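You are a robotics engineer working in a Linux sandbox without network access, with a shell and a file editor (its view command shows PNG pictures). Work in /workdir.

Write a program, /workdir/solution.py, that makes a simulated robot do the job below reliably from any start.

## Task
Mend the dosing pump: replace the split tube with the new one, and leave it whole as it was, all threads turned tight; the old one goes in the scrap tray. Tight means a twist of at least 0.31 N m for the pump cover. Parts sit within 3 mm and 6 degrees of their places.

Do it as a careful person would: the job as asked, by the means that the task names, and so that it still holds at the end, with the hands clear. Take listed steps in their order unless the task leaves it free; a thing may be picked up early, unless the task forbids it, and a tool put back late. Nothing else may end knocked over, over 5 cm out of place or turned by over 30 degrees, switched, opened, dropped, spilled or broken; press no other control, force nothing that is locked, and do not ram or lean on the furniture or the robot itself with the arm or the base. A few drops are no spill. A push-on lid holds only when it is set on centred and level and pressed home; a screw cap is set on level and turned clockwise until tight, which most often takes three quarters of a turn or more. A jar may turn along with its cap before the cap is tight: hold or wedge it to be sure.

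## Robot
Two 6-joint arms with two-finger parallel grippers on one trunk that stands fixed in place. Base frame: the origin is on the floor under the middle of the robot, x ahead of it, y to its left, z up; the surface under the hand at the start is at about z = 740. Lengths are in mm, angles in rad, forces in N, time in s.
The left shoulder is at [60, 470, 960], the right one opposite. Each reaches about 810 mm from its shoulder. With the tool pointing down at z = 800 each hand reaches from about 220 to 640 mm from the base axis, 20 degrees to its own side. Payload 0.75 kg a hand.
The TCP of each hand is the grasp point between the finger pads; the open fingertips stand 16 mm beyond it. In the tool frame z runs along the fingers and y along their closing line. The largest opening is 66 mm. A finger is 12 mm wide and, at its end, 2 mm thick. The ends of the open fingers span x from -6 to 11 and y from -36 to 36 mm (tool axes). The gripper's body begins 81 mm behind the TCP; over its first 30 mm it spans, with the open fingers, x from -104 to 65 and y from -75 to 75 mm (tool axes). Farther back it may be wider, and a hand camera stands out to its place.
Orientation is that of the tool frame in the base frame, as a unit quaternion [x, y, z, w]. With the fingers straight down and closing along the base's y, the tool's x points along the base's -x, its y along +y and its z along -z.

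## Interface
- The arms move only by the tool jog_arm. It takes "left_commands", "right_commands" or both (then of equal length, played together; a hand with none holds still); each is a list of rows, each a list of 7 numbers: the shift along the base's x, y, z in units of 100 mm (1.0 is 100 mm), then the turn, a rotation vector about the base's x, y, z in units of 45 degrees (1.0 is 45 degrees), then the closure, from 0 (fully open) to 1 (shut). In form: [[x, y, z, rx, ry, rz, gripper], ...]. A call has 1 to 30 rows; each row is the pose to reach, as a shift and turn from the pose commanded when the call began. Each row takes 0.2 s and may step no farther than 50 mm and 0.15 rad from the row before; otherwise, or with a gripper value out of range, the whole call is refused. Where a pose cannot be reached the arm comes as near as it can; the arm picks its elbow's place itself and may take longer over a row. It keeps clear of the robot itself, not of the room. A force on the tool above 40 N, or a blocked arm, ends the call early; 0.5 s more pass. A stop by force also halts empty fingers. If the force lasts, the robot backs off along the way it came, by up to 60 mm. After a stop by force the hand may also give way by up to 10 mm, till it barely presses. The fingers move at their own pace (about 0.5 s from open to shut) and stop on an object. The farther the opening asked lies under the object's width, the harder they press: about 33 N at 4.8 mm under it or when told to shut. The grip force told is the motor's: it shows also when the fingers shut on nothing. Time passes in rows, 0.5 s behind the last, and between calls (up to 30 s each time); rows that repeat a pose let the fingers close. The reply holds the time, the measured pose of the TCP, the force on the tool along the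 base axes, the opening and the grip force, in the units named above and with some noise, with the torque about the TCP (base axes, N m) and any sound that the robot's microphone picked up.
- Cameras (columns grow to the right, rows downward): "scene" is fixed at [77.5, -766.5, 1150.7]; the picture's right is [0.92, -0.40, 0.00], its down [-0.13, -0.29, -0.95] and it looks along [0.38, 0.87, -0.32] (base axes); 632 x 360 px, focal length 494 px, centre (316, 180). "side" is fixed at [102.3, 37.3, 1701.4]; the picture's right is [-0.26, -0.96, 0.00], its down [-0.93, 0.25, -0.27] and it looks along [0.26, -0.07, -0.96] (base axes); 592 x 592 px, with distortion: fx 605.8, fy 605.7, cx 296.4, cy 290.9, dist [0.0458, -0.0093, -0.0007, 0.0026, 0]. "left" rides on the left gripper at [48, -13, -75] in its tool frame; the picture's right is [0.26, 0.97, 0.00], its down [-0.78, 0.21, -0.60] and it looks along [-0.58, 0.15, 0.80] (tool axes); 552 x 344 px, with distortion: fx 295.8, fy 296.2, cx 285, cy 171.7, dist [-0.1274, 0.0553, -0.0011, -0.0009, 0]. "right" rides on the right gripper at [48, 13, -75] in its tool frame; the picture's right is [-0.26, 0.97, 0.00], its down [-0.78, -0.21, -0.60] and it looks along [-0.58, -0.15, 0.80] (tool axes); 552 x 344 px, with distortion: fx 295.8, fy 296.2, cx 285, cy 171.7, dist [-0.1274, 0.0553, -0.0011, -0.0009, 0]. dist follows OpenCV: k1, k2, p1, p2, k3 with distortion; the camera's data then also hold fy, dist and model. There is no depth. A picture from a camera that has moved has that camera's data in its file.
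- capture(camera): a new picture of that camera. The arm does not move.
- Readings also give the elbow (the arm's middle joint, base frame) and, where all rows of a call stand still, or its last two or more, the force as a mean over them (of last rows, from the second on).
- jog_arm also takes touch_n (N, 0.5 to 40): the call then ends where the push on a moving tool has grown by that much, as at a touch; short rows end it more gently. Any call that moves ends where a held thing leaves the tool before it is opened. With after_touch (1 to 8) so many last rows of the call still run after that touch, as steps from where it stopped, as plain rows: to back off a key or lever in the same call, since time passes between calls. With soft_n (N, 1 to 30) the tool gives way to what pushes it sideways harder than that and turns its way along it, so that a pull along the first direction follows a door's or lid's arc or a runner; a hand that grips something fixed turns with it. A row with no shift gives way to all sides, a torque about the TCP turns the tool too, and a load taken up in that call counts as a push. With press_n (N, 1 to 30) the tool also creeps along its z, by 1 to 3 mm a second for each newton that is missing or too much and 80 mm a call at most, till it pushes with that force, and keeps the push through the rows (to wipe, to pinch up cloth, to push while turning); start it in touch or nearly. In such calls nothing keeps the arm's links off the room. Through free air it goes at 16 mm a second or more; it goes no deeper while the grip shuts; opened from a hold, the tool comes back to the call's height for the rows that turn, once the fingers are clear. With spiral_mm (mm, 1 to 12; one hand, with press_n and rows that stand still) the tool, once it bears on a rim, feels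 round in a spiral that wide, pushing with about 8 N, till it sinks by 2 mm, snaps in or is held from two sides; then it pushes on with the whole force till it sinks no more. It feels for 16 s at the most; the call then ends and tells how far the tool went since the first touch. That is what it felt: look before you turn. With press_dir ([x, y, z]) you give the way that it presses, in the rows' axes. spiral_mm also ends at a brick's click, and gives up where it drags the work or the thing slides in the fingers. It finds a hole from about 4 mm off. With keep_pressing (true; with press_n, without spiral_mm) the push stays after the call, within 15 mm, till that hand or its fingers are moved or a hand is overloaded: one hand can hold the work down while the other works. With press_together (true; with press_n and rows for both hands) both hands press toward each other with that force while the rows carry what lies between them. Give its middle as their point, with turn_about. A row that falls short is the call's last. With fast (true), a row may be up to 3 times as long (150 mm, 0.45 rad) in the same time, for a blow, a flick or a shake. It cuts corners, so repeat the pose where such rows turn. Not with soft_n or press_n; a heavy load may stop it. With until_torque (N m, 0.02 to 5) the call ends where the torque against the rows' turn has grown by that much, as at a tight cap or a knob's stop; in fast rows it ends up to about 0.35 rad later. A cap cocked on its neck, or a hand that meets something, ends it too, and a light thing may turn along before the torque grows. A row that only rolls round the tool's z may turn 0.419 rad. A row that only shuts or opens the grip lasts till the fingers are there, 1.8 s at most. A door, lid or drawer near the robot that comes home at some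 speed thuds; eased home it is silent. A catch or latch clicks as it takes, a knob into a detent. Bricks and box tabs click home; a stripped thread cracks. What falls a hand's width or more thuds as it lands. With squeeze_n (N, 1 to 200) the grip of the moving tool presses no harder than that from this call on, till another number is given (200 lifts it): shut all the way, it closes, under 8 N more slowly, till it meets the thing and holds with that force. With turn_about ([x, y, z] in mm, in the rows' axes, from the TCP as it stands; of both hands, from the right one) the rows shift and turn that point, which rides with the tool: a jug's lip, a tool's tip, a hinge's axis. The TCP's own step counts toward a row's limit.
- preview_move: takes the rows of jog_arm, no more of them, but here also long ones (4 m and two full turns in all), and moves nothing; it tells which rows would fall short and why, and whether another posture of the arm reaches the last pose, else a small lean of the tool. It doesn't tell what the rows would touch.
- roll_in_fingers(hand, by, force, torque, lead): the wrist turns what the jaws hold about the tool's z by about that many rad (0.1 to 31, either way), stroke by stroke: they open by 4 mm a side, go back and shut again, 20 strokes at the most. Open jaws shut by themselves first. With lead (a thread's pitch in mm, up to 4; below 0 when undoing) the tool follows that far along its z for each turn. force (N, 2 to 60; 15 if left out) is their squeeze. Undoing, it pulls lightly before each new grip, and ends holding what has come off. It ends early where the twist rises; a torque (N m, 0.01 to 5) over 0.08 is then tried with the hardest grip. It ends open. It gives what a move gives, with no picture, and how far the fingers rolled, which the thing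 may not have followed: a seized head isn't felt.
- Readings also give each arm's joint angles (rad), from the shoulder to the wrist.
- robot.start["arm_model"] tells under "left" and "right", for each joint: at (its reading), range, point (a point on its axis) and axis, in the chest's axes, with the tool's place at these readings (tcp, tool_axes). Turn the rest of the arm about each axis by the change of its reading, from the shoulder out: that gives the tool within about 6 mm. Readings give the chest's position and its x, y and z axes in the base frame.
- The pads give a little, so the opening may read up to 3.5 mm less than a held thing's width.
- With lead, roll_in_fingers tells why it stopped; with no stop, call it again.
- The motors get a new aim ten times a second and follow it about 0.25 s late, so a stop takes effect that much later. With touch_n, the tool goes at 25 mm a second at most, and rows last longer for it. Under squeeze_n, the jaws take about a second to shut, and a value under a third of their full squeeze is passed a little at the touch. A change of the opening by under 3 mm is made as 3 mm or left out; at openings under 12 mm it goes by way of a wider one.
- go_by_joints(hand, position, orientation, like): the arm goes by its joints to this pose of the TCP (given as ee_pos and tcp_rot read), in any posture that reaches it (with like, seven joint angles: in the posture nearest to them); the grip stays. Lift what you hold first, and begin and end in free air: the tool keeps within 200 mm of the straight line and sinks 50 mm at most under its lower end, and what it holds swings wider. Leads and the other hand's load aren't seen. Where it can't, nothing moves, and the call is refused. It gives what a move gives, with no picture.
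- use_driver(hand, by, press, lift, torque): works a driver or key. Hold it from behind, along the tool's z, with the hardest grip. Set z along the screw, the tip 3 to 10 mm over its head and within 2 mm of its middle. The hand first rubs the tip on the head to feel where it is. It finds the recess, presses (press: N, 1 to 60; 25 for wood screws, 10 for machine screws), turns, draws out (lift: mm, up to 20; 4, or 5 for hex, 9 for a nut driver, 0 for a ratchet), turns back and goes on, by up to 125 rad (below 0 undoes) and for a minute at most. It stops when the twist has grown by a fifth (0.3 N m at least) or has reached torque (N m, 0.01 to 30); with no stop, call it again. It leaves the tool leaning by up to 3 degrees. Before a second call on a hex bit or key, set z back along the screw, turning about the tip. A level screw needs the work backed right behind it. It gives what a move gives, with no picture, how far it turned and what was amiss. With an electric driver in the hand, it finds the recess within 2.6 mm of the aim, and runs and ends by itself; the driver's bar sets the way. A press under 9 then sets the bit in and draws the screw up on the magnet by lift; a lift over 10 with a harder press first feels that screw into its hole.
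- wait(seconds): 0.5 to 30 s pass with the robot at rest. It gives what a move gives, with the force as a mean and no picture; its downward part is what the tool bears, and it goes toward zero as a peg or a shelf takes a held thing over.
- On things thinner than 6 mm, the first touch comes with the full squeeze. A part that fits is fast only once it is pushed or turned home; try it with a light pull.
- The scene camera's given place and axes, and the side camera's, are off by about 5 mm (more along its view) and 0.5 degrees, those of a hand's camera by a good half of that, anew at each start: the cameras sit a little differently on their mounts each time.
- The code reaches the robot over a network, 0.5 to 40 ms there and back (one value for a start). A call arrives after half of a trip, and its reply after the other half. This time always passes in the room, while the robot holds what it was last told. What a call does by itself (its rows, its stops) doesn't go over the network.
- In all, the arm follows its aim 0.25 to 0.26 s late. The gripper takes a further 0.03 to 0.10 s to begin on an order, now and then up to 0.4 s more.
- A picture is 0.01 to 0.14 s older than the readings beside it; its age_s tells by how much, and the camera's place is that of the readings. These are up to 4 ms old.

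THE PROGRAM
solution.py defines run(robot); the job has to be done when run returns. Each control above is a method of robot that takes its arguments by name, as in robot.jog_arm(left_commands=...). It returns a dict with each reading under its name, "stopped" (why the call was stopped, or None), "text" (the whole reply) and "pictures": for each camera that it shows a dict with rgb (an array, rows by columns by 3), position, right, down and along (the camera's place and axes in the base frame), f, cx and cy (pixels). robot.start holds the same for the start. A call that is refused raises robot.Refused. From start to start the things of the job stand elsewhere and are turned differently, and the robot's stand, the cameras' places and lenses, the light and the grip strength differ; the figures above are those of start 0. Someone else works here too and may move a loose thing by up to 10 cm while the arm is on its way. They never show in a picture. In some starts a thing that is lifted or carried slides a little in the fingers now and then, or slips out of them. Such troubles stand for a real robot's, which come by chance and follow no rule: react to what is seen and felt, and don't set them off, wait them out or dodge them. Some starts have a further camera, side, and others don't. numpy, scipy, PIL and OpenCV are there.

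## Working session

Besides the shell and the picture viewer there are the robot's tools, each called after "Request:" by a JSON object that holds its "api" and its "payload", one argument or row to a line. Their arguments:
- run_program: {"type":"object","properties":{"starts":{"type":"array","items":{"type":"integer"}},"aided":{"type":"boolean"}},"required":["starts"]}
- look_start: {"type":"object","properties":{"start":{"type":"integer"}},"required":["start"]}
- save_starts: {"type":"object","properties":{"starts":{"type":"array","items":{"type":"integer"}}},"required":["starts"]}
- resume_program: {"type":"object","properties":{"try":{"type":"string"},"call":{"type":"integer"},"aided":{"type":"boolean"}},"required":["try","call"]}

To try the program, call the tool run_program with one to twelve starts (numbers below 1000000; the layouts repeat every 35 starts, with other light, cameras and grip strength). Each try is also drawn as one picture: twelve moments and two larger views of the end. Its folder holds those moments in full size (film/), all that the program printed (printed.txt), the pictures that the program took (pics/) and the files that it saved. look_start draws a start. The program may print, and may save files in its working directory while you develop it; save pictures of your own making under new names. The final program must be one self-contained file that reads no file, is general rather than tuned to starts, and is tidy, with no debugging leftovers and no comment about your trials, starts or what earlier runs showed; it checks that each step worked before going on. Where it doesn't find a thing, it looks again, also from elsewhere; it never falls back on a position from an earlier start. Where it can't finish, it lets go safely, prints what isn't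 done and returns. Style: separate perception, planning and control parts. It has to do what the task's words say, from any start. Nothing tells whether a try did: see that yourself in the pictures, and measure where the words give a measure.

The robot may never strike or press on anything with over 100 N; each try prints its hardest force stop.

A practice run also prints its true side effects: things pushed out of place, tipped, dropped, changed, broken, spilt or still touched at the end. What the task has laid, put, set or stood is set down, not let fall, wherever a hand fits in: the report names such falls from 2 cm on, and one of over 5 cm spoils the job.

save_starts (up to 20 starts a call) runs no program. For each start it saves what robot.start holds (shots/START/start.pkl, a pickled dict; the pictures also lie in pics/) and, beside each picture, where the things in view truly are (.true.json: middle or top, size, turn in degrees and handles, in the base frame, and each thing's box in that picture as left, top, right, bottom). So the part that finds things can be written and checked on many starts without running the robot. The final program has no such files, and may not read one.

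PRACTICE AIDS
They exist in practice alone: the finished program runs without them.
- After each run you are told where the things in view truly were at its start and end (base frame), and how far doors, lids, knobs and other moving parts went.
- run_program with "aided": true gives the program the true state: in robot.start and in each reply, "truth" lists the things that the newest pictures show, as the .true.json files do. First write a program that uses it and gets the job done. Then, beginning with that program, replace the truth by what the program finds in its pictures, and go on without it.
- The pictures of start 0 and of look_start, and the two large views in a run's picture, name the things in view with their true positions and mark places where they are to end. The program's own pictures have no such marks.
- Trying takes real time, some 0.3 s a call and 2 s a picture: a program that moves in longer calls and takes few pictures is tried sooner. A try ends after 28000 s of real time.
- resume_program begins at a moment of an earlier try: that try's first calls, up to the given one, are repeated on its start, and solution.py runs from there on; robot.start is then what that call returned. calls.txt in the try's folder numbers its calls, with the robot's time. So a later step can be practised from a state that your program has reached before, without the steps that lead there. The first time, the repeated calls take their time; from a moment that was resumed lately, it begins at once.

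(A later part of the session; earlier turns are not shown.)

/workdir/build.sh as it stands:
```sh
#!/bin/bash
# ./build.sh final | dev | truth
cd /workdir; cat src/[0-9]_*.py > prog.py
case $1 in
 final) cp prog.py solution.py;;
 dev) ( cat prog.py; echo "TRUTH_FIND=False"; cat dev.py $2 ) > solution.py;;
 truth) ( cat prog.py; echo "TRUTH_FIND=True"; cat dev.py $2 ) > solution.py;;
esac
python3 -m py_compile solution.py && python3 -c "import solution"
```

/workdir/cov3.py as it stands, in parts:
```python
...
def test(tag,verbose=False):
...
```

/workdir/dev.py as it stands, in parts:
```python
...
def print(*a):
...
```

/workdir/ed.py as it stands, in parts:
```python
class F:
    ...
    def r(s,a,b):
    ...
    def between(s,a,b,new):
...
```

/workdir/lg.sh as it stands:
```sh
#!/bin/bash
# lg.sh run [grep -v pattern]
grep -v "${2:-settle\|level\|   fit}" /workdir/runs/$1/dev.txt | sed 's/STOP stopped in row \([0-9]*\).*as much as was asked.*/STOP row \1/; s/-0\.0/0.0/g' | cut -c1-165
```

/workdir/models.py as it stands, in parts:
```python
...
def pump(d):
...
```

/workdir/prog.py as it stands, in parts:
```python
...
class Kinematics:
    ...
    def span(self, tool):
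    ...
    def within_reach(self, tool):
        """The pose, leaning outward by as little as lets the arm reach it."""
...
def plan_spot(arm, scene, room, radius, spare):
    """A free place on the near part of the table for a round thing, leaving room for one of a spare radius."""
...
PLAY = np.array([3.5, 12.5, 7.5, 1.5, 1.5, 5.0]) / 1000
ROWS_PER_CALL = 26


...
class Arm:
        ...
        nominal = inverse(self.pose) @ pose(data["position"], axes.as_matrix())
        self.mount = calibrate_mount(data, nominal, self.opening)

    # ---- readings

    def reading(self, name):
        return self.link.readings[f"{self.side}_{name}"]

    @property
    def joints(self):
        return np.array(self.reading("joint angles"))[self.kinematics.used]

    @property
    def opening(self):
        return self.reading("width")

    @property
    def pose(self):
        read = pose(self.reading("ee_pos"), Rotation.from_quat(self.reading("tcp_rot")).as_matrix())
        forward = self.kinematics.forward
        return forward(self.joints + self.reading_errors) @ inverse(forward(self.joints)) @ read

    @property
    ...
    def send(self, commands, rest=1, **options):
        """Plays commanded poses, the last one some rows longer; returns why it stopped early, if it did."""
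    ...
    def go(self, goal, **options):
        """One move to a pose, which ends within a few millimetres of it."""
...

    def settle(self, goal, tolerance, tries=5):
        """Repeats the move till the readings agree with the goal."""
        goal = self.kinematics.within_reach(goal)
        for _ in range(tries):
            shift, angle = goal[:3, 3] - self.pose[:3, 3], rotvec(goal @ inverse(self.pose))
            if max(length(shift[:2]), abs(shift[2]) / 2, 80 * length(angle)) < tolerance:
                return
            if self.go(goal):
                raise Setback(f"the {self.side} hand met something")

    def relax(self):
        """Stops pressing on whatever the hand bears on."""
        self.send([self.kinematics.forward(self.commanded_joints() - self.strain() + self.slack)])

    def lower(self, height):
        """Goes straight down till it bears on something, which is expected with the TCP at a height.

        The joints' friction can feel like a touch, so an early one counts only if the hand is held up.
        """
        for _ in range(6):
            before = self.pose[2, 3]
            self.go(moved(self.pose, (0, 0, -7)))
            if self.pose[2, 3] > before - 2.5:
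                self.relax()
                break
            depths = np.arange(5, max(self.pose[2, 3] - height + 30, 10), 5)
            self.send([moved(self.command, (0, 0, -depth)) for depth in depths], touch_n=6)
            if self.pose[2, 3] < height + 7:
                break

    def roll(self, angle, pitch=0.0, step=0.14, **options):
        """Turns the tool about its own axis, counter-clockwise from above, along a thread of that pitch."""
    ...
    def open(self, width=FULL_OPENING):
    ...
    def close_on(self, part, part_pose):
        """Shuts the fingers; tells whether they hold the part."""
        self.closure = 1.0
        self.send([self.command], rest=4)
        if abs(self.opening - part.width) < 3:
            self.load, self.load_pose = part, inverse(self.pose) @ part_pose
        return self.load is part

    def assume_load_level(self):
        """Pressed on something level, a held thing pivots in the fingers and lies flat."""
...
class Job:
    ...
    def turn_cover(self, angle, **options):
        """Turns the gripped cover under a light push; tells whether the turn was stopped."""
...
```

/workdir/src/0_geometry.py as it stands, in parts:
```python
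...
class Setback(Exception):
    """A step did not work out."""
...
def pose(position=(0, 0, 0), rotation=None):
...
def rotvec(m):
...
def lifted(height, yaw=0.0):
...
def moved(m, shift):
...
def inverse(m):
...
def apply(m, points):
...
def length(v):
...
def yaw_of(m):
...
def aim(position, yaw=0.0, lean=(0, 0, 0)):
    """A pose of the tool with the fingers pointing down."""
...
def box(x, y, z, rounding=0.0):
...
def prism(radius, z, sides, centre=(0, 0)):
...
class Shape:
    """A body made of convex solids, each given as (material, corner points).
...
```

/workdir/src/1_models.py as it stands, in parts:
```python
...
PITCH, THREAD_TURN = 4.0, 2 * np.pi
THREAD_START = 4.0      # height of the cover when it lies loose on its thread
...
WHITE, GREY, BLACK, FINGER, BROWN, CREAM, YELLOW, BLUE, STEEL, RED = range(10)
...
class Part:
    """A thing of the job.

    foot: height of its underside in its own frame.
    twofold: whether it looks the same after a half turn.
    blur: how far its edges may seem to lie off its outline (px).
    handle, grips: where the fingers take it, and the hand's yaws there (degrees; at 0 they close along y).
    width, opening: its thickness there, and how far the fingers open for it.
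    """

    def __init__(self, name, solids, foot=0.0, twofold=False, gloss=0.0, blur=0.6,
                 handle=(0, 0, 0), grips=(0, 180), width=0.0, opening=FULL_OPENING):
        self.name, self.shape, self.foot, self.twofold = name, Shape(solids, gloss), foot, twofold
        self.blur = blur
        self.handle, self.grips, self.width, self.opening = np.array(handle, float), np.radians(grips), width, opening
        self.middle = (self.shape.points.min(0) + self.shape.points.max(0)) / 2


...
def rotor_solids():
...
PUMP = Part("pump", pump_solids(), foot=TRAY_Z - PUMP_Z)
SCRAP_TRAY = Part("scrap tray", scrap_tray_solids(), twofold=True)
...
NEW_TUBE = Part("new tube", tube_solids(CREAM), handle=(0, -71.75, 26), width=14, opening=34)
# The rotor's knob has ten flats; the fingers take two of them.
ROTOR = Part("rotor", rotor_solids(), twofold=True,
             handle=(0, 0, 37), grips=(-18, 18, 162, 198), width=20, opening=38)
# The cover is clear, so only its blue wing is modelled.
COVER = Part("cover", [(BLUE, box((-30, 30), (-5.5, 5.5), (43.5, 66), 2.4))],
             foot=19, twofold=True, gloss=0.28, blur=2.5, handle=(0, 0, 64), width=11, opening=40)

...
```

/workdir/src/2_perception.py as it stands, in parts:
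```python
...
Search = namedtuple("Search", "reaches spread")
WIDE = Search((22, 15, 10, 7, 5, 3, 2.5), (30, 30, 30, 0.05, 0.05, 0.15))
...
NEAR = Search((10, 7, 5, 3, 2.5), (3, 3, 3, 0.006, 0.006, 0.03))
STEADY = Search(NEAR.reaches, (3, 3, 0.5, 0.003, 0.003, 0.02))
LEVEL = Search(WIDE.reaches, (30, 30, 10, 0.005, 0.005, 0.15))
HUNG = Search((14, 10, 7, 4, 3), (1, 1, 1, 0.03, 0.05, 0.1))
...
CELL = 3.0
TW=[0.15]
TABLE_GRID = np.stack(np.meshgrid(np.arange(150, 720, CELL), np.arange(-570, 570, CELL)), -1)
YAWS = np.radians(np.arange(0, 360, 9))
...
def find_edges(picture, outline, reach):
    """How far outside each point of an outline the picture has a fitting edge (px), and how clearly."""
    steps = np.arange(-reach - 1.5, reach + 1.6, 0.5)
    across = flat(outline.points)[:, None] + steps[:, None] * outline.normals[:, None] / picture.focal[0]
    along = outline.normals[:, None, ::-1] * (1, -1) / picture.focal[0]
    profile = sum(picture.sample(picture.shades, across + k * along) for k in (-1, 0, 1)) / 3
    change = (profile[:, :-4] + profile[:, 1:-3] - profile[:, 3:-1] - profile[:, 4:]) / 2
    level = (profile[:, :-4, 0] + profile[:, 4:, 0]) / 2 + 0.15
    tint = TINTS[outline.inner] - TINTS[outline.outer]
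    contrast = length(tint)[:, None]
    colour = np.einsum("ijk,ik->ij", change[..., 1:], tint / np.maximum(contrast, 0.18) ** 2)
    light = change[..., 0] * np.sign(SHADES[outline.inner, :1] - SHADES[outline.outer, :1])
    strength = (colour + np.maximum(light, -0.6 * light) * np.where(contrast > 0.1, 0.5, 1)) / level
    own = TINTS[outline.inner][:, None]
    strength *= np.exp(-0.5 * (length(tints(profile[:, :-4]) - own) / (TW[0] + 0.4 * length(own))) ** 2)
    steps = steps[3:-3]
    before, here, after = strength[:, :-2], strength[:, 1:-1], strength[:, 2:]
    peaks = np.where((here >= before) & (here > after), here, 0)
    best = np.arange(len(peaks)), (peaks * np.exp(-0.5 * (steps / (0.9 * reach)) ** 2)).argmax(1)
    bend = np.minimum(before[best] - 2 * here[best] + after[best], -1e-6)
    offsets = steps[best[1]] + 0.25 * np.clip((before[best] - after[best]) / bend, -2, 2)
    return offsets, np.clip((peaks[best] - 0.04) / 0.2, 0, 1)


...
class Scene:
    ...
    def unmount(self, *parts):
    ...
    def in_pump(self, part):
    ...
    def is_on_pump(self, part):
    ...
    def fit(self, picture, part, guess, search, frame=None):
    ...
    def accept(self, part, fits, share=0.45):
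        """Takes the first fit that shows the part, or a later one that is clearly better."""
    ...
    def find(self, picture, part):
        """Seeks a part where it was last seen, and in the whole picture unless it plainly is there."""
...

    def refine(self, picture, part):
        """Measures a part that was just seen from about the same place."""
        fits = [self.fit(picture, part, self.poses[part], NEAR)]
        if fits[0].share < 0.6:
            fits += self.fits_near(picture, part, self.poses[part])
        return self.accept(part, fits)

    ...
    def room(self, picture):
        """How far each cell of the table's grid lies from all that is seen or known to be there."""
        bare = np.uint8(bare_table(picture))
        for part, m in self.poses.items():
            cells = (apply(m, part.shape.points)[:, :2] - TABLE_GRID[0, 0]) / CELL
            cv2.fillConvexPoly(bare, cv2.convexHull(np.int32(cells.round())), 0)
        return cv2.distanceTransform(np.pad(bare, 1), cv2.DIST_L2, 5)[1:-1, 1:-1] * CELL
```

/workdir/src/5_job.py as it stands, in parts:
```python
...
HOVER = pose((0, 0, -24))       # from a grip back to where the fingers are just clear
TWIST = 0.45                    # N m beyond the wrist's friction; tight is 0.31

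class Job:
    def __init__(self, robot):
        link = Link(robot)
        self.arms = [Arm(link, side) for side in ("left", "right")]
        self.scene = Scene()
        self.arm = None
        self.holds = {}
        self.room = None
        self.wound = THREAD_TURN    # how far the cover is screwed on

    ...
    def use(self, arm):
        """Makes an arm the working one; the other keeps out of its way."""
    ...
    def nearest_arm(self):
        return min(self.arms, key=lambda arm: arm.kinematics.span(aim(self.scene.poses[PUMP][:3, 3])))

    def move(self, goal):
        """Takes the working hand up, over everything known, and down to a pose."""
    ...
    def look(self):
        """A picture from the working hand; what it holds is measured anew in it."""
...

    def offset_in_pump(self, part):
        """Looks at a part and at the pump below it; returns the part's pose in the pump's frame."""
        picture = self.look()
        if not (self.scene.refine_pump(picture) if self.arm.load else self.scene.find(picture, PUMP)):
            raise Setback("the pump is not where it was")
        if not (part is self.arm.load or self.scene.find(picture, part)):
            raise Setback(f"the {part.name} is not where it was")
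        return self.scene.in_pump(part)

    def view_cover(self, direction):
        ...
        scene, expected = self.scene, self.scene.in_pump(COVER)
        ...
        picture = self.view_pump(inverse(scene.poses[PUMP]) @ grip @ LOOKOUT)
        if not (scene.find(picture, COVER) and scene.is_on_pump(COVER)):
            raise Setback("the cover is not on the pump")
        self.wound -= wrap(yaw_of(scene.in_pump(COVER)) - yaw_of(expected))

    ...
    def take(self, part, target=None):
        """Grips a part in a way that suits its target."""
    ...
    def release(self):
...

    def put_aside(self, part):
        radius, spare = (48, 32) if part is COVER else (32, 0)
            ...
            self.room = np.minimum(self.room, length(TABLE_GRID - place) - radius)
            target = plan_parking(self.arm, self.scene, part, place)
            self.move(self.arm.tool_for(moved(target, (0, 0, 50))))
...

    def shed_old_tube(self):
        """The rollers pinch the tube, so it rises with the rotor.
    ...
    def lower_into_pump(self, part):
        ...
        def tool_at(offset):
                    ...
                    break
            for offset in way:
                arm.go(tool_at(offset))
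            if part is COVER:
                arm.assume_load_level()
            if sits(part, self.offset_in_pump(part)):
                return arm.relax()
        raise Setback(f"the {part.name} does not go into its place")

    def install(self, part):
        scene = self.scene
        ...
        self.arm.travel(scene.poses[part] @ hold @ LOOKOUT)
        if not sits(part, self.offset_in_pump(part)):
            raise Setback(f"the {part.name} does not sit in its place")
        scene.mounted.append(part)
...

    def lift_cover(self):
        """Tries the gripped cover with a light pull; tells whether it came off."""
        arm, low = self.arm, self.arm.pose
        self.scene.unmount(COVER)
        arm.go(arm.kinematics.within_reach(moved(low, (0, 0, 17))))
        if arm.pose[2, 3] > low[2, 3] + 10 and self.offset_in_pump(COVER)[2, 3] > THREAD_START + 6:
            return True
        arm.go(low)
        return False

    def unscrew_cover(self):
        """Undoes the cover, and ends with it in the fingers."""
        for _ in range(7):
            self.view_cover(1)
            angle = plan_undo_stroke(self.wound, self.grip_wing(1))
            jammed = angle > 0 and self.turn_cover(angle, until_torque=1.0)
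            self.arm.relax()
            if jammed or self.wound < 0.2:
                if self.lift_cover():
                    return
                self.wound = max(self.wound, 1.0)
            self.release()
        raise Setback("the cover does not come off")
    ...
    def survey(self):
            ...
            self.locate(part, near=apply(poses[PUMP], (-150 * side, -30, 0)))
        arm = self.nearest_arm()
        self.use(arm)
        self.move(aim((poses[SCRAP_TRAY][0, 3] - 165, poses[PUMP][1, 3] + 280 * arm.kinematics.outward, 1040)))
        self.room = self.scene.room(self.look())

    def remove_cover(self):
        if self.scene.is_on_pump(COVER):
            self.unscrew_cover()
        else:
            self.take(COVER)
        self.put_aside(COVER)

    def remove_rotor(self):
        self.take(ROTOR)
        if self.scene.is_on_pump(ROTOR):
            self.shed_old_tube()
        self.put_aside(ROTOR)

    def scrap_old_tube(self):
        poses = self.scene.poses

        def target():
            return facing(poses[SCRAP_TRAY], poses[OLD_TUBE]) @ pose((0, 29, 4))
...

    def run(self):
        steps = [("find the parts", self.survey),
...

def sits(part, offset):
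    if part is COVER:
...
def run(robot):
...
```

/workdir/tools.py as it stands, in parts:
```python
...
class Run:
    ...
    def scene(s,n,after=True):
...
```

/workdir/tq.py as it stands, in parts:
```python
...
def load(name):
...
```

```bash
cd /workdir; cat cov3.py; cat ev.py; ls runs | tail -20; ./lg.sh 020_start1 "level" | head -90
```

```text
from ev import *
D=[]
for r,n,part,rel,tilt,f0,pf in collect('0[12][7-90]_*'):
    if part is not COVER or r.name.startswith('019') or tilt>4: continue
    p=r.picture(n); e=r.log[n]; held=e['load']=='cover'; tool=p.camera@inverse(e['mount'])
    if abs((np.degrees(yaw_of(inverse(pf[5][0]@rel)@f0[2]))+90)%180-90)>12: continue
    if not held and length(rel[:2,3])<1.5: rel[:2,3]=0
    D.append((r.name,n,p,held,tool,pf[5][0]@rel,f0[2],pf[5][2]))
def test(tag,verbose=False):
    E={0:[],1:[]}; rng=np.random.default_rng(1)
    for name,n,p,held,tool,true,g,sh in D:
        sc=Scene(); sc.mounted=[]
        g=pose(true[:3,3]+rng.normal(0,(3,3,5)),g[:3,:3])
        if held:
            g=inverse(tool)@g; g[1,3]-=apply(g,COVER.handle)[1]; sc.poses={COVER:tool@g}; sc.refine_held(p,COVER,tool)
        else: sc.poses={COVER:g}; sc.accept(COVER,sc.fits_near(p,COVER,g))
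        d=inverse(true)@sc.poses[COVER]; cam=(inverse(true)@p.camera)[:3,3]; d=np.r_[d[:3,3]*(np.sign(cam[0]),np.sign(cam[1]),1),np.degrees(tilt_of(d))]
        E[held].append(d)
        if verbose and (abs(d[2])>4 or length(d[:2])>2.8): print('   ',name,n,held,d,'cam',cam.round(),'pump %.2f'%sh)
    print(tag,*['%s med %s mad %s bad %d/%d'%('held' if k else 'free',np.median(v,0)[:3].round(1),(1.5*np.median(abs(v-np.median(v,0)),0))[:3].round(1),((abs(v[:,2])>4)|(length(v[:,:2])>2.8)).sum(),len(v)) for k,v in ((k,np.array(v)) for k,v in E.items())])
if __name__=='__main__':
  for tw in (9,0.15):
    for gloss in (0,0.15,0.22,0.3):
        prog.TW[0]=tw; COVER.shape=Shape([(BLUE, box((-30, 30), (-5.6, 5.6), (41, 66), 2.4))],gloss); test((tw,gloss))
"""Offline check: relative poses of parts over the pump, replayed from logs."""
from tools import *
import prog
def collect(pat):
    data=[]
    for d in sorted(glob.glob('runs/'+pat)):
        try: r=Run(d[5:])
        except Exception: continue
        for n,e in r.log.items():
            T=e['truth']
            pf=[f for f in r.fits if f[0]==n and f[1]=='pump']
            if 'dosing pump' not in T or not pf or max(f[5][2] for f in pf)<0.35: continue
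            for part in (COVER,ROTOR,NEW_TUBE,OLD_TUBE):
                fs=[f for f in r.fits if f[0]==n and f[1]==part.name and f[3]!=tuple(HUNG)]
                if not fs or NAMES[part] not in T or T[NAMES[part]]['tilt']>9: continue
                rel=inverse(true_pose(PUMP,T))@true_pose(part,T)
                if length(rel[:2,3])>15: continue
                data.append((r,n,part,rel,T[NAMES[part]]['tilt'],fs[0],max(pf,key=lambda f:f[5][2])))
    return data
def test(data,verbose=True,only=None):
    E={}
    for r,n,part,rel,tilt,f0,pf in data:
        if only and part not in only: continue
        p=r.picture(n); e=r.log[n]; sc=r.scene(n,False); held=e['load']==part.name
        tool=p.camera@inverse(e['mount'])
        sc.put(PUMP,pf[5][0]); sc.unmount(part); sc.poses[part]=f0[2]
        if held:
            g=inverse(tool)@f0[2]; g[1,3]-=apply(g,part.handle)[1]; sc.poses[part]=tool@g
            ok=sc.refine_held(p,part,tool); sc.put(PUMP,pf[2]); sc.refine_pump(p); share=sc.fit(p,PUMP,sc.poses[PUMP],STEADY).share
        else:
            f=sc.fit(p,PUMP,pf[5][0],NEAR); sc.put(PUMP,f.pose); share=f.share; ok=sc.accept(part,sc.fits_near(p,part,f0[2]))
        m=sc.in_pump(part); c=part.middle
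        d=np.r_[apply(m,c)-apply(rel,c) if part is not COVER else m[:3,3]-rel[:3,3],np.degrees(tilt_of(m))-tilt,(np.degrees(yaw_of(m)-yaw_of(rel))+90)%180-90,share,sc.fit(p,part,sc.poses[part],NEAR).share]
        E.setdefault((part.name,held),[]).append(d)
        if verbose and (not ok or abs(d[2])>4 or length(d[:2])>3.2 or abs(d[3])>4 or abs(d[4])>5): print('   ',r.name,n,part.name,'held' if held else '',ok,d)
    for k,v in sorted(E.items()): v=np.array(v); print(*k,len(v),'mean',v.mean(0).round(2),'sd',v.std(0)[:5].round(1))
if __name__=='__main__': test(collect(sys.argv[1]),len(sys.argv)>2)
013_start0
014_start0
014_start23
015_start0
015_start23
016_start0
016_start23
017_start0
017_start2
017_start23
018_start2
018_start3
018_start4
018_start6
019_start3
020_start1
020_start2
020_start23
020_start5
020_start6
mounts [array([ 48.48, -14.09, -75.9 ]), array([ 45.74,  13.05, -71.28])]
   anywhere3 pump 0.85/370 c0.40 (437.0 -31.9 805.4|-4.2 1.7 -91.6) T(447.9 -15.3 807|t0 y-95)
   fit3 pump 0.85/370 c0.40 (437.0 -31.9 805.4|-4.2 1.7 -91.6) T(447.9 -15.3 807|t0 y-95)
   fit5 pump 0.83/335 c0.52 (442.9 -31.5 814.0|-5.3 1.6 -90.7) T(447.9 -15.3 807|t0 y-95)
   fit8 pump 0.74/305 c0.54 (452.4 -5.7 809.5|0.3 -2.3 -93.8) T(447.9 -15.3 807|t0 y-95)
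   anywhere10 scrap tray 0.93/243 c0.58 (424.3 -165.0 743.9|-1.2 0.7 -89.2) 0.91/243 c0.58 (424.3 -165.0 743.9|-1.3 0.7 90.8) T(429 -172 745|t0 y-90)
   fit10 scrap tray 0.91/243 c0.58 0.93/243 c0.58 (424.3 -165.0 743.9|-1.3 0.7 90.8) T(429 -172 745|t0 y-90)
   anywhere13 new tube 0.96/198 c0.87 (394.5 152.7 748.9|0.2 1.9 -85.6) 0.93/204 c0.86 (395.2 153.0 747.3|0.0 0.0 -85.6) T(401 136 745|t0 y-90)
   fit13 new tube 0.93/204 c0.86 0.96/198 c0.87 (395.2 153.0 747.3|0.0 0.0 -85.6) T(401 136 745|t0 y-90)
Done: find the parts.
   fit18 pump 0.87/572 c0.37 (438.0 -7.7 806.4|0.0 -0.5 -94.1) T(447.9 -15.3 807|t0 y-95)
   fit18 cover 1.00/84 c0.78 0.95/94 c0.71 (435.3 -7.5 808.6|0.0 0.0 -94.0) T(448 -15 806.5|t0 y-95)
   settle 3 tol 2.0 [-1.1  0.5 -2.3] 0.2
   fit23 cover 1.00/126 c0.76 (434.8 -7.7 807.2|0.1 0.2 -93.9) T(448 -15 806.5|t0 y-95)
   settle 4 tol 1.0 [-0.7  0.6  1. ] 0.6
[28] close_on r (434.9 -8.7 870.5|1.4 -1.1 -94.4) s598 F 0 0 1 M 0.22 0.09 0.12 tw0.11 w 11.1
[31] roll r (435.5 -8.6 873.5|1.8 -1.5 -163.9) s597 F 14 16 1 M -0.28 0.35 -0.18 tw-0.18 w 11.1
   fit39 pump 0.85/462 c0.45 (434.9 -8.5 806.8|0.2 0.1 -93.9) T(447.9 -15.3 807|t0 y-95)
   fit39 cover 1.00/55 c0.77 1.00/86 c0.82 (435.9 -9.8 809.5|0.0 0.0 -163.9) T(448 -15 810.5|t0 y-165)
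   settle 2 tol 2.0 [-0.1 -1.6  1.9] 0.3
   fit43 cover 1.00/132 c0.77 (435.9 -9.8 809.4|-0.2 -0.1 -164.0) T(448 -15 810.5|t0 y-165)
   settle 4 tol 1.0 [-2.6 -2.5 -4.9] 1.1
[48] close_on r (438.0 -8.7 878.2|1.6 -1.6 16.0) s600 F -8 -10 0 M -0.12 -0.18 -0.13 tw-0.12 w 11.1
[50] roll r (434.3 -6.3 880.6|1.5 -0.9 120.9) s601 F -13 -15 -1 M 0.07 0.07 -0.11 tw-0.11 w 11.1
   fit60 pump 0.81/553 c0.39 (436.6 -8.3 807.3|-0.1 0.2 -94.2) T(447.9 -15.3 807|t0 y-95)
   fit60 cover 0.98/81 c0.73 1.00/77 c0.73 (436.6 -5.8 819.6|0.0 0.0 -60.5) T(448 -15 810.5|t0 y-61)
   settle 2 tol 2.0 [-0.2 -0.4 -2.5] 0.3
   fit64 cover 0.91/76 c0.56 (437.0 -6.8 819.1|0.0 0.0 -60.2) T(448 -15 810.5|t0 y-61)
   settle 1 tol 1.0 [0.5 0.2 1.7] 0.2
[66] close_on r (436.0 -7.4 881.1|2.4 -1.8 -59.9) s598 F -2 -2 6 M 0.01 0.25 -0.1 tw-0.11 w 11.1
[68] STOP stopped in row 5 (right hand): the torque grew by the amount asked; the commanded pose is now the measured one
[68] roll r (436.8 -7.0 880.8|2.7 -1.7 -31.7) s598 F -13 -15 -5 M 0.03 -0.16 -0.45 tw-0.44 w 18.5
   anywhere76 pump 0.81/549 c0.41 (437.5 -3.3 806.6|-0.1 -0.2 -57.9) T(447.9 -10.3 807|t0 y-59)
   fit76 pump 0.35/513 c0.28 0.81/549 c0.41 (437.5 -3.3 806.6|-0.1 -0.2 -57.9) T(447.9 -10.3 807|t0 y-59)
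   fit76 cover 1.00/82 c0.67 1.00/80 c0.72 (435.2 -2.6 812.6|0.0 0.0 -31.5) T(447 -10 810.5|t0 y-32)
   settle 1 tol 2.0 [-0.3  1.2 -3.6] 0.7
   fit79 cover 1.00/75 c0.70 (434.9 -3.2 810.5|0.1 0.0 -31.4) T(447 -10 810.5|t0 y-32)
   settle 2 tol 1.0 [-0.6 -0.5  0.1] 0.2
[82] close_on r (435.3 -3.4 871.9|2.6 -2.0 -31.5) s597 F 14 18 0 M -0.3 0.27 0.01 tw0.01 w 11.2
[84] STOP stopped in row 7 (right hand): the torque grew by the amount asked; the commanded pose is now the measured one
[84] roll r (431.0 -1.3 872.0|2.9 -1.9 13.5) s596 F 10 14 4 M -0.35 0.13 -0.39 tw-0.38 w 16.7
   fit87 pump 0.13/443 c0.29 NOT SEEN T(437 -8.9 807|t0 y-42)
Setback: the pump is not where it was.
[90] STOP stopped in row 5 (right hand): the force on the tool changed
[92] lower r (428.7 -1.7 872.2|3.5 -2.4 13.4) s591 F 8 10 10 M -0.64 0.34 0.08 tw0.07 w 11.2
   fit98 pump 0.80/541 c0.43 (425.9 -1.7 806.5|-0.4 -0.3 -40.9) T(438 -8.9 807|t0 y-42)
   fit98 cover 1.00/57 c0.83 1.00/90 c0.85 (424.9 -0.4 810.4|0.0 0.0 13.4) T(437 -9 811.5|t0 y12)
   settle 3 tol 2.0 [1.2 1.  0.8] 0.4
   fit103 cover 1.00/127 c0.77 (424.3 -0.6 810.9|0.2 0.1 13.5) T(437 -9 811.5|t0 y12)
   settle 4 tol 1.0 [ 0.4 -0.6  0.4] 0.2
[108] close_on r (423.6 -1.0 875.8|1.2 -0.7 13.5) s599 F -4 -4 0 M 0.12 0.02 0.04 tw0.04 w 10.9
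[110] roll r (424.2 -1.1 875.4|1.5 -1.7 114.6) s597 F 9 12 2 M -0.22 0.36 -0.13 tw-0.13 w 10.9
[113] rel cover (6.2 -2.5 24.7|0.4 -5.5 153.8) T(-0 -2 20|t2 y155) 0.76 0.89 0.73 F -7 -10 0
   spot [ 423. -318.] room 70
   fit117 cover 0.96/103 c0.57 0.94/102 c0.57 (421.4 -319.1 771.0|-0.1 0.0 179.6) T(427 -327 769.5|t5 y180)
[120] STOP stopped in row 5 (right hand): the force on the tool changed
[120] lower r (420.2 -320.5 784.2|-0.4 5.6 -179.5) s409 F 5 1 -3 M 0.16 -0.22 0.07 tw0.08 w 10.9
Done: take the cover off.
   plan rotor left (0.0 0.0 37.0|4.6 -14.3 -162.0) [555]
   fit128 pump 0.85/658 c0.44 (437.5 2.0 807.6|-1.0 0.4 -37.5) T(438 -8.9 807|t0 y-42)
   fit128 rotor 0.90/108 c0.60 0.90/106 c0.60 (439.9 7.1 808.6|0.0 0.0 -38.6) T(438 -8 807|t0 y-42)
   settle 1 tol 2.0 [0.2 1.2 2.5] 0.6
   fit131 rotor 0.88/118 c0.61 (439.9 7.2 807.9|0.0 0.0 -38.2) T(438 -8 807|t0 y-42)
   settle 3 tol 1.0 [-0.2  0.1  0.7] 0.4
[135] close_on l (439.4 5.9 844.5|-5.0 -14.3 159.7) s561 F -8 12 1 M 0.04 0.02 0.1 tw0.08 w 20.0
   settle 3 tol 1.2 [ 0.6  3.4 -3.1] 0.9
   settle 2 tol 1.5 [-1.4  0.8 -3.4] 0.6
   fit144 rotor 0.88/115 c0.56 (439.6 7.0 829.3|5.3 -5.5 -37.3) T(435 -9 828|t7 y-41)
      hung 0.66/114 c0.23 (-1.7 -1.5 22.1|8.1 -2.9 1.9)
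      hung 0.82/93 c0.33 (-0.5 -0.2 1.7|0.6 -1.1 0.9)
   hangs False rotor (-0.1 0.2 22.5|7.6 -1.2 0.2) T(-2 -2 21|t7 y1) tube T(-1 0 0|t0 y0)
Setback: there is no room on the table.
[148] lower l (435.9 2.9 874.1|2.1 -18.6 159.6) s577 F -11 16 -1 M 0.06 0.04 0.06 tw0.04 w 20.0
   plan rotor left (0.0 0.0 37.0|4.6 -14.3 -162.0) [571]
   fit153 rotor 0.90/73 c0.57 0.88/75 c0.55 (442.8 5.7 810.5|0.0 0.0 -37.3) T(437 -8 808|t5 y-41)
   fit155 rotor 0.90/105 c0.58 0.91/103 c0.59 (440.2 6.0 808.8|0.0 0.0 -39.0) T(437 -8 808|t5 y-41)
   plan rotor left (0.0 0.0 37.0|4.6 -14.3 -162.0) [560]
   fit157 rotor 0.93/103 c0.55 0.92/102 c0.57 (440.4 6.3 809.1|0.0 0.0 -38.1) T(437 -8 808|t5 y-41)
   settle 3 tol 2.0 [ 1.   0.3 -1.7] 0.2
   fit162 rotor 0.90/117 c0.61 (439.9 6.6 808.3|-0.1 0.0 -38.3) T(437 -8 808|t5 y-41)
   settle 2 tol 1.0 [-0.6  0.5  0.5] 0.2
[165] close_on l (441.7 4.9 844.8|-5.7 -14.4 159.7) s560 F -5 8 -1 M 0.02 0.0 0.09 tw0.09 w 19.0
   settle 3 tol 1.2 [-2.   2.3 -2.7] 0.9
   settle 2 tol 1.5 [-2.   1.4 -3.3] 0.7
   fit174 rotor 0.88/111 c0.58 (441.3 5.0 832.6|3.6 -9.2 -34.9) T(435 -11 831|t9 y-41)
      hung 0.64/126 c0.18 (0.3 -2.4 25.4|9.5 -7.6 1.0)
      hung 0.89/64 c0.41 (-0.4 -0.1 1.6|0.8 -0.8 1.3)
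   hangs False rotor (2.4 -0.4 25.8|8.5 -5.1 2.5) T(-1 -4 24|t9 y1) tube T(0 1 0|t0 y0)
Setback: there is no room on the table.
[178] STOP stopped in row 9 (left hand): the force on the tool changed 
```

```bash
cd /workdir; cat > fz.py <<'E'
import pickle,glob,numpy as np
np.set_printoptions(suppress=True,precision=1,linewidth=200)
for d in sorted(glob.glob('runs/0[12][78-90]_*')):
    try: M=pickle.load(open(d+'/log.pkl','rb'))['moves']
    except Exception: continue
    F=np.array([m[10][2] for m in M if not m[8] and not m[6]])
    if len(F)>10: print(d,len(F),np.percentile(F,[0,2,25,50,75,98,100]))
E
python3 fz.py
cat > cov4.py <<'E'
from cov3 import *
for zb in (42,43.5):
  for gloss in (0.1,0.13,0.16,0.19):
    COVER.shape=Shape([(BLUE, box((-30, 30), (-5.6, 5.6), (zb, 66), 2.4))],gloss); test((zb,gloss))
E
./build.sh dev; time python3 cov4.py
```

```text
runs/017_start0 132 [-5.9 -5.4 -3.  -0.6  2.1  4.5  6.2]
runs/017_start2 303 [-6.2 -4.5 -1.8 -0.2  1.5  5.6  7.8]
runs/017_start23 192 [-6.6 -5.9 -2.2  0.2  2.9 14.  27.2]
runs/018_start2 145 [-6.2 -5.7 -1.8 -0.1  1.6 13.5 23.2]
runs/018_start3 197 [-5.9 -5.5 -2.1 -0.6  1.5  7.  10.1]
runs/018_start4 146 [-6.6 -5.8 -3.  -0.3  1.9  5.9 12.7]
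runs/018_start6 123 [-6.1 -5.5 -2.5 -0.3  1.9 21.9 26.5]
runs/019_start3 32 [-3.8 -3.3 -2.  -0.2  1.2  7.5  7.7]
runs/020_start1 120 [-6.3 -5.2 -2.3 -0.2  1.4  5.6  7.9]
runs/020_start2 186 [-6.7 -5.8 -3.  -0.6  1.5 12.1 19.7]
runs/020_start23 45 [-6.5 -5.2 -1.6  1.3  2.6  6.4  7.3]
runs/020_start5 153 [-6.3 -5.6 -3.8 -0.9  1.6  4.3  7.2]
runs/020_start6 138 [-6.  -5.6 -3.5 -0.3  2.1 12.  36.6]
(42, 0.1) free med [-1.2 -0.1 -1.2] mad [0.6 0.6 0.8] bad 7/97 held med [-0.6 -0.4  0.2] mad [0.9 0.7 0.9] bad 2/54
(42, 0.13) free med [-1.1 -0.1 -1.1] mad [0.6 0.6 1. ] bad 4/97 held med [-0.6 -0.3  0.3] mad [0.8 0.6 1.1] bad 2/54
(42, 0.16) free med [-1.  -0.1 -0.9] mad [0.6 0.6 0.8] bad 4/97 held med [-0.6 -0.3  0.6] mad [0.8 0.5 1.1] bad 1/54
(42, 0.19) free med [-0.9 -0.1 -0.7] mad [0.7 0.6 0.9] bad 8/97 held med [-0.5 -0.3  0.7] mad [0.8 0.6 1.1] bad 2/54
(43.5, 0.1) free med [-0.8 -0.1 -0.6] mad [0.6 0.6 0.7] bad 3/97 held med [-0.4 -0.3  0.4] mad [0.9 0.7 1.2] bad 1/54
(43.5, 0.13) free med [-0.7 -0.  -0.5] mad [0.5 0.6 0.8] bad 2/97 held med [-0.4 -0.3  0.5] mad [0.8 0.6 1.2] bad 1/54
(43.5, 0.16) free med [-0.6 -0.  -0.4] mad [0.6 0.6 0.8] bad 2/97 held med [-0.3 -0.2  0.7] mad [0.7 0.6 1.2] bad 1/54
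(43.5, 0.19) free med [-0.5 -0.  -0.3] mad [0.6 0.6 0.8] bad 6/97 held med [-0.3 -0.2  0.8] mad [0.8 0.6 1.3] bad 1/54
real	0m37.988s
user	0m37.459s
sys	0m0.571s
```

```bash
cd /workdir; cat ed.py; cat > e1.py <<'E'
from ed import F
with F(1) as f:
    f.r("box((-30, 30), (-5.5, 5.5), (43.5, 66), 2.4))],\n             foot=19, twofold=True, gloss=0.28, blur=2.5, handle=(0, 0, 64), width=11, opening=40)",
        "box((-30, 30), (-5.6, 5.6), (43.5, 66), 2.4))], foot=19, twofold=True, radius=48,\n             gloss=0.14, blur=2.5, handle=(0, 0, 63), width=11, opening=40)")
    f.r('''ROTOR = Part("rotor", rotor_solids(), twofold=True,
''','''ROTOR = Part("rotor", rotor_solids(), twofold=True, radius=32,
''')
    f.r('''    blur: how far''','''    radius: how much room it takes when it is set aside.
    blur: how far''')
    f.r("twofold=False, gloss=0.0, blur=0.6,","twofold=False, radius=0.0, gloss=0.0, blur=0.6,")
    f.r("self.blur = blur","self.radius, self.blur = radius, blur")
with F(2) as f:
    f.r("TW=[0.15]\n","")
    f.r("(TW[0] + 0.4","(0.15 + 0.4")
    f.r("LEVEL = Search(","CENTRED = Search(WIDE.reaches, (1, 1, 0.3, 0.003, 0.003, 0.2))\nLEVEL = Search(")
    f.r('''    def refine(self, picture, part):
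        """Measures a part that was just seen from about the same place."""
        fits = [self.fit(picture, part, self.poses[part], NEAR)]
''','''    def find_cover_on_pump(self, picture, height):
        """Seeks the cover level on its thread at a height, and failing that in any other pose on the pump."""
        guess = self.poses[PUMP] @ lifted(height, yaw_of(self.in_pump(COVER)))
        return (self.accept(COVER, [self.fit(picture, COVER, guess, CENTRED)], share=0.85)
                or self.find(picture, COVER) and self.is_on_pump(COVER))

    def refine(self, picture, part):
        """Measures a part that was just seen from about the same place."""
        fits = [self.fit(picture, part, self.poses[part], STEADY if part is COVER else NEAR)]
''')
    f.r('''            cells = (apply(m, part.shape.points)[:, :2] - TABLE_GRID[0, 0]) / CELL
''','''            points = np.vstack([part.shape.points, prism(part.radius, (0,), 16)])
            cells = (apply(m, points)[:, :2] - TABLE_GRID[0, 0]) / CELL
''')
with F(4) as f:
    f.r("ROWS_PER_CALL = 26\n","STIFFNESS = 1.7         # N for each mm that the command lies below the hand\nFRICTION = 8.0          # N: an upward force beyond this is more than the joints' friction\nROWS_PER_CALL = 26\n")
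    f.r('''    @property
    def twist(self):''','''    @property
    def push(self):
        """The force with which the hand bears down, friction included."""
        return self.reading("ft_force")[2]

    @property
    def twist(self):''')
    f.between("    def settle(self","    def lower(self",'''    def settle(self, goal, tolerance, tries=5):
        """Repeats the move till the readings agree with the goal, or the hand bears on something."""
        goal = self.kinematics.within_reach(goal)
        for _ in range(tries):
            shift, angle = goal[:3, 3] - self.pose[:3, 3], rotvec(goal @ inverse(self.pose))
            if max(length(shift[:2]), abs(shift[2]) / 2, 80 * length(angle)) < tolerance:
                return
            if self.go(goal):
                raise Setback(f"the {self.side} hand met something")
            if self.push > 1.5 * FRICTION:
                return self.relax()

    def press(self, force):
        """Bears down with about a force."""
        for _ in range(4):
            if self.push > force - 3 or self.send([moved(self.command, (0, 0, (self.push - force) / STIFFNESS))]):
                return

    def relax(self):
        """Stops pressing on whatever the hand bears on."""
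        if self.push > FRICTION:
            self.send([moved(self.command, (0, 0, (self.push - 3) / STIFFNESS))])

''')
    f.r('''            self.load, self.load_pose = part, inverse(self.pose) @ part_pose
''','''            held = inverse(self.pose) @ part_pose
            self.load, self.load_pose = part, moved(held, (0, -apply(held, part.handle)[1], 0))
''')
with F(5) as f:
    f.r("        self.room = None\n","")
    f.r('''        return min(self.arms, key=lambda arm: arm.kinematics.span(aim(self.scene.poses[PUMP][:3, 3])))
''','''        over_pump = aim(self.scene.poses[PUMP][:3, 3])
        return min(self.arms, key=lambda arm: arm.kinematics.span(over_pump) - 12 * (arm is self.arm))
''')
    f.r('''        if not (scene.find(picture, COVER) and scene.is_on_pump(COVER)):
''','''        if not scene.find_cover_on_pump(picture, THREAD_START * np.clip(1 - self.wound / THREAD_TURN, 0, 1)):
''')
    f.r('''    def offset_in_pump(self, part):''','''    def view_room(self):
        """Maps the free table on the side of the arm that is nearest to the pump."""
        arm, poses = self.nearest_arm(), self.scene.poses
        self.use(arm)
        self.move(aim((poses[SCRAP_TRAY][0, 3] - 165, poses[PUMP][1, 3] + 280 * arm.kinematics.outward, 1040)))
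        return self.scene.room(self.look())

    def offset_in_pump(self, part):''')
    f.between("    def put_aside(self","            target = plan_parking",'''    def put_aside(self, part, room, spare=0.0):
        for _ in range(3):
            place = plan_spot(self.arm, self.scene, room, part.radius, spare)
            room = np.minimum(room, length(TABLE_GRID - place) - part.radius)
''')
    f.r('''            for offset in way:
                arm.go(tool_at(offset))
            if part is COVER:
                arm.assume_load_level()
''','''            for offset in way:
                arm.go(tool_at(offset))
                if arm.push > FRICTION and arm.pose[2, 3] > tool_at(offset)[2, 3] + 9:
                    break
            else:
                arm.press(SEATING_FORCE[part])
            if part is COVER:
                arm.assume_load_level()
''')
    f.r('''        if not sits(part, self.offset_in_pump(part)):
            raise Setback(f"the {part.name} does not sit''','''        if not sits(part, self.offset_in_pump(part), doubt=1.2):
            raise Setback(f"the {part.name} does not sit''')
    f.r("TWIST = 0.45 ","SEATING_FORCE = {NEW_TUBE: 12, ROTOR: 25, COVER: 6}\nTWIST = 0.45 ")
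    f.between("    def lift_cover(self","    def unscrew_cover(self",'''    def lift_cover(self):
        """Tries the gripped cover with a light pull; tells whether it came off."""
        arm, low = self.arm, self.arm.pose
        self.scene.unmount(COVER)
        self.wound = max(self.wound, 1.0)
        for _ in range(3):
            if arm.pose[2, 3] < low[2, 3] + 14 and arm.push > -1.5 * FRICTION:
                arm.go(arm.kinematics.within_reach(moved(low, (0, 0, 20))))
        if self.offset_in_pump(COVER)[2, 3] > THREAD_START + 6:
            self.wound = 0.0
            return True
        arm.settle(low, 2.0, tries=3)
        return False

''')
    f.r('''            if jammed or self.wound < 0.2:
                if self.lift_cover():
                    return
                self.wound = max(self.wound, 1.0)
''','''            if (jammed or self.wound < 0.2) and self.lift_cover():
                return
''')
    f.between("        arm = self.nearest_arm()\n        self.use(arm)\n        self.move(aim((poses[SCRAP","    def scrap_old_tube",'''
    def remove_cover(self):
        room = self.view_room()
        if self.scene.is_on_pump(COVER):
            self.unscrew_cover()
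        else:
            self.take(COVER)
        self.put_aside(COVER, room, spare=ROTOR.radius)

    def remove_rotor(self):
        room = self.view_room()
        self.take(ROTOR)
        if self.scene.is_on_pump(ROTOR):
            self.shed_old_tube()
        self.put_aside(ROTOR, room)

''')
    f.r('''            self.arm.relax()
            self.release()
            if tight or''','''            self.arm.roll(0.03)
            self.release()
            if tight or''')
    f.between("def sits(","def run(",'''def sits(part, offset, doubt=0.0):
    """Whether a part is seen down in its place; the cover lies loose on its thread."""
    if part is COVER:
        return fits(part, offset, THREAD_START + 2.4 + doubt, slack=2.4 + doubt / 2)
    return fits(part, offset, 3.2 + doubt, slack=2.4 + doubt / 2) and abs(yaw_of(offset)) < np.radians(5)


''')
E
python3 e1.py && ./build.sh dev && grep -n "view_room" -A6 src/5_job.py | head -60
```

```text
class F:
    def __init__(s,n):
        import glob; s.p=glob.glob(f'/workdir/src/{n}_*.py')[0] if isinstance(n,int) else n; s.s=open(s.p).read()
    def r(s,a,b):
        assert s.s.count(a)==1,(s.s.count(a),a); s.s=s.s.replace(a,b); return s
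    def between(s,a,b,new):
        i=s.s.index(a); j=s.s.index(b,i) if b else len(s.s); s.s=s.s[:i]+new+s.s[j:]; return s
    def __enter__(s): return s
    def __exit__(s,e,*a):
        if e is None: open(s.p,'w').write(s.s)
96:    def view_room(self):
97-        """Maps the free table on the side of the arm that is nearest to the pump."""
98-        arm, poses = self.nearest_arm(), self.scene.poses
99-        self.use(arm)
100-        self.move(aim((poses[SCRAP_TRAY][0, 3] - 165, poses[PUMP][1, 3] + 280 * arm.kinematics.outward, 1040)))
101-        return self.scene.room(self.look())
102-
--
313:        room = self.view_room()
314-        if self.scene.is_on_pump(COVER):
315-            self.unscrew_cover()
316-        else:
317-            self.take(COVER)
318-        self.put_aside(COVER, room, spare=ROTOR.radius)
319-
--
321:        room = self.view_room()
322-        self.take(ROTOR)
323-        if self.scene.is_on_pump(ROTOR):
324-            self.shed_old_tube()
325-        self.put_aside(ROTOR, room)
326-
327-    def scrap_old_tube(self):
```

```bash
cd /workdir; cat > e1.py <<'E'
from ed import F
with F(5) as f:
    f.r("            self.arm.roll(0.03)\n","            self.arm.relax()\n")
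    f.r('''            jammed = angle > 0 and self.turn_cover(angle, until_torque=1.0)
''','''            limit = 1.2 if self.wound > 0.9 * THREAD_TURN else 0.4
            jammed = angle > 0 and self.turn_cover(angle, until_torque=limit)
''')
with F('dev.py') as f:
    f.r("for _n in ('close_on','roll','lower'):","for _n in ('close_on','roll','lower','press'):")
E
python3 e1.py && ./build.sh dev
```

```text
(no output)
```

Request:
{"api": "run_program", "payload": {
  "starts": [1,23,15,28],
  "aided": true
}}

```text
start 1: the program ran to its end; ended at 438 s after 307 calls; force stops 0; side effects: none; picture: runs/021_start1/film.png
truly, at the start (base frame, mm): dosing pump middle [433.0, -14.0, 789.0], turned -95.0 degrees; new tube middle [373.0, 136.0, 760.0], turned -90.0 degrees; pump rotor middle [448.0, -15.0, 825.0], turned -95.0 degrees; pump cover middle [448.0, -15.0, 849.0], turned -95.0 degrees; split tube middle [420.0, -13.0, 822.0], turned -95.0 degrees; scrap tray top [429.0, -172.0, 749.0], turned -90.0 degrees; scrap tray middle [429.0, -172.0, 760.0], turned -90.0 degrees; service tray middle [440.0, -24.0, 748.0], turned -90.0 degrees; blue coupling middle [411.0, -441.0, 748.0], turned 0.0 degrees; red coupling middle [497.0, -431.0, 748.0], turned 0.0 degrees; detergent pack middle [614.0, -454.0, 822.0], turned -90.0 degrees
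truly, at the end (base frame, mm): dosing pump middle [435.0, -16.0, 789.0], turned -95.0 degrees; new tube middle [425.0, -16.0, 822.0], turned -95.0 degrees; pump rotor middle [450.0, -18.0, 825.0], turned -89.0 degrees; pump cover middle [450.0, -18.0, 850.0], turned -85.0 degrees; split tube middle [427.0, -176.0, 764.0], turned -90.0 degrees; scrap tray top [431.0, -173.0, 749.0], turned -90.0 degrees; blue coupling middle [411.0, -441.0, 748.0], turned 0.0 degrees; red coupling middle [497.0, -431.0, 748.0], turned 0.0 degrees; red coupling middle [368.0, -551.0, 748.0], turned 0.0 degrees; scrap tray middle [431.0, -173.0, 760.0], turned -90.0 degrees; black plug middle [325.0, -583.0, 748.0], turned 180.0 degrees; detergent pack middle [614.0, -454.0, 822.0], turned -90.0 degrees; rinse aid pack middle [614.0, -555.0, 822.0], turned -90.0 degrees; blue hose middle [412.0, -675.0, 744.0]
END 307 calls 438.3 s; cpu 21 new tubeT(-0 3 0|t0 y0) rotorT(-0 0 0|t0 y6)

start 23: the program ran to its end; ended at 420 s after 274 calls; force stops 0; side effects: none; picture: runs/021_start23/film.png
truly, at the start (base frame, mm): dosing pump middle [452.0, -26.0, 789.0], turned -87.0 degrees; new tube middle [388.0, 139.0, 760.0], turned 82.0 degrees; pump rotor middle [467.0, -25.0, 825.0], turned -87.0 degrees; pump cover middle [467.0, -25.0, 849.0], turned -87.0 degrees; split tube middle [440.0, -27.0, 822.0], turned -87.0 degrees; scrap tray top [390.0, -187.0, 749.0], turned -91.0 degrees; scrap tray middle [390.0, -187.0, 760.0], turned -91.0 degrees; service tray middle [403.0, -40.0, 748.0], turned -91.0 degrees; blue coupling middle [361.0, -391.0, 748.0], turned 0.0 degrees; detergent pack middle [564.0, -404.0, 822.0], turned -90.0 degrees
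truly, at the end (base frame, mm): dosing pump middle [454.0, -23.0, 789.0], turned -87.0 degrees; new tube middle [443.0, -24.0, 822.0], turned -87.0 degrees; pump rotor middle [469.0, -23.0, 825.0], turned -87.0 degrees; pump cover middle [469.0, -23.0, 850.0], turned -89.0 degrees; split tube middle [390.0, -188.0, 764.0], turned -92.0 degrees; scrap tray top [392.0, -186.0, 749.0], turned -91.0 degrees; blue coupling middle [361.0, -391.0, 748.0], turned 0.0 degrees; red coupling middle [318.0, -501.0, 748.0], turned 0.0 degrees; red coupling middle [447.0, -381.0, 748.0], turned 0.0 degrees; black plug middle [275.0, -533.0, 748.0], turned 180.0 degrees; scrap tray middle [392.0, -186.0, 760.0], turned -91.0 degrees; detergent pack middle [564.0, -404.0, 822.0], turned -90.0 degrees; blue coupling middle [404.0, -551.0, 748.0], turned 0.0 degrees; rinse aid pack middle [564.0, -505.0, 822.0], turned -90.0 degrees; blue hose middle [362.0, -625.0, 744.0]; red hose middle [447.0, -615.0, 744.0]
END 274 calls 419.6 s; cpu 17 new tubeT(-1 2 0|t0 y-0) rotorT(-0 0 0|t0 y-0)

start 15: the program ran to its end; ended at 404 s after 273 calls; force stops 0; side effects: none; picture: runs/021_start15/film.png
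truly, at the start (base frame, mm): dosing pump middle [501.0, -83.0, 789.0], turned -78.0 degrees; new tube middle [397.0, 52.0, 760.0], turned -90.0 degrees; pump rotor middle [515.0, -80.0, 825.0], turned -78.0 degrees; pump cover middle [515.0, -80.0, 849.0], turned -78.0 degrees; split tube middle [489.0, -86.0, 822.0], turned -78.0 degrees; scrap tray top [455.0, -255.0, 749.0], turned -90.0 degrees; scrap tray middle [455.0, -255.0, 760.0], turned -90.0 degrees; service tray middle [465.0, -107.0, 748.0], turned -90.0 degrees
truly, at the end (base frame, mm): dosing pump middle [502.0, -82.0, 789.0], turned -78.0 degrees; new tube middle [491.0, -85.0, 822.0], turned -79.0 degrees; pump rotor middle [516.0, -80.0, 825.0], turned -78.0 degrees; pump cover middle [517.0, -79.0, 849.0], turned -86.0 degrees; split tube middle [456.0, -256.0, 764.0], turned -90.0 degrees; scrap tray top [456.0, -255.0, 749.0], turned -90.0 degrees; scrap tray middle [456.0, -255.0, 760.0], turned -90.0 degrees; blue coupling middle [411.0, -491.0, 748.0], turned 0.0 degrees; red coupling middle [497.0, -481.0, 748.0], turned 0.0 degrees; red coupling middle [368.0, -601.0, 748.0], turned 0.0 degrees; black plug middle [325.0, -633.0, 748.0], turned 180.0 degrees; detergent pack middle [614.0, -505.0, 822.0], turned -90.0 degrees; service tray middle [465.0, -107.0, 748.0], turned -90.0 degrees; blue coupling middle [454.0, -651.0, 748.0], turned 0.0 degrees
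END 273 calls 404.1 s; cpu 20 new tubeT(-0 1 0|t0 y-1) rotorT(-0 -1 0|t0 y0)

start 28: the program ran to its end; ended at 423 s after 281 calls; force stops 0; side effects: none; picture: runs/021_start28/film.png
truly, at the start (base frame, mm): dosing pump middle [472.0, 53.0, 789.0], turned -107.0 degrees; new tube middle [445.0, 208.0, 760.0], turned -93.0 degrees; pump rotor middle [486.0, 49.0, 825.0], turned -107.0 degrees; pump cover middle [486.0, 49.0, 849.0], turned -107.0 degrees; split tube middle [460.0, 56.0, 822.0], turned -107.0 degrees; scrap tray top [487.0, -102.0, 749.0], turned -93.0 degrees; scrap tray middle [487.0, -102.0, 760.0], turned -93.0 degrees; service tray middle [504.0, 45.0, 748.0], turned -93.0 degrees; blue coupling middle [461.0, -341.0, 748.0], turned 0.0 degrees; red coupling middle [547.0, -331.0, 748.0], turned 0.0 degrees; red coupling middle [418.0, -451.0, 748.0], turned 0.0 degrees; detergent pack middle [664.0, -355.0, 822.0], turned -90.0 degrees
truly, at the end (base frame, mm): dosing pump middle [474.0, 51.0, 789.0], turned -107.0 degrees; new tube middle [463.0, 54.0, 822.0], turned -107.0 degrees; pump rotor middle [488.0, 47.0, 825.0], turned -106.0 degrees; pump cover middle [488.0, 46.0, 850.0], turned -105.0 degrees; split tube middle [488.0, -106.0, 764.0], turned -94.0 degrees; scrap tray top [489.0, -104.0, 749.0], turned -93.0 degrees; red coupling middle [418.0, -451.0, 748.0], turned 0.0 degrees; blue coupling middle [461.0, -341.0, 748.0], turned 0.0 degrees; black plug middle [375.0, -483.0, 748.0], turned 180.0 degrees; red coupling middle [547.0, -331.0, 748.0], turned 0.0 degrees; blue coupling middle [504.0, -501.0, 748.0], turned 0.0 degrees; blue hose middle [462.0, -575.0, 744.0]; scrap tray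 middle [489.0, -104.0, 760.0], turned -93.0 degrees; detergent pack middle [664.0, -355.0, 822.0], turned -90.0 degrees; rinse aid pack middle [664.0, -456.0, 822.0], turned -90.0 degrees; red hose middle [547.0, -565.0, 744.0]
END 281 calls 422.6 s; cpu 17 new tubeT(0 2 0|t0 y-0) rotorT(-0 -0 0|t0 y1)
```

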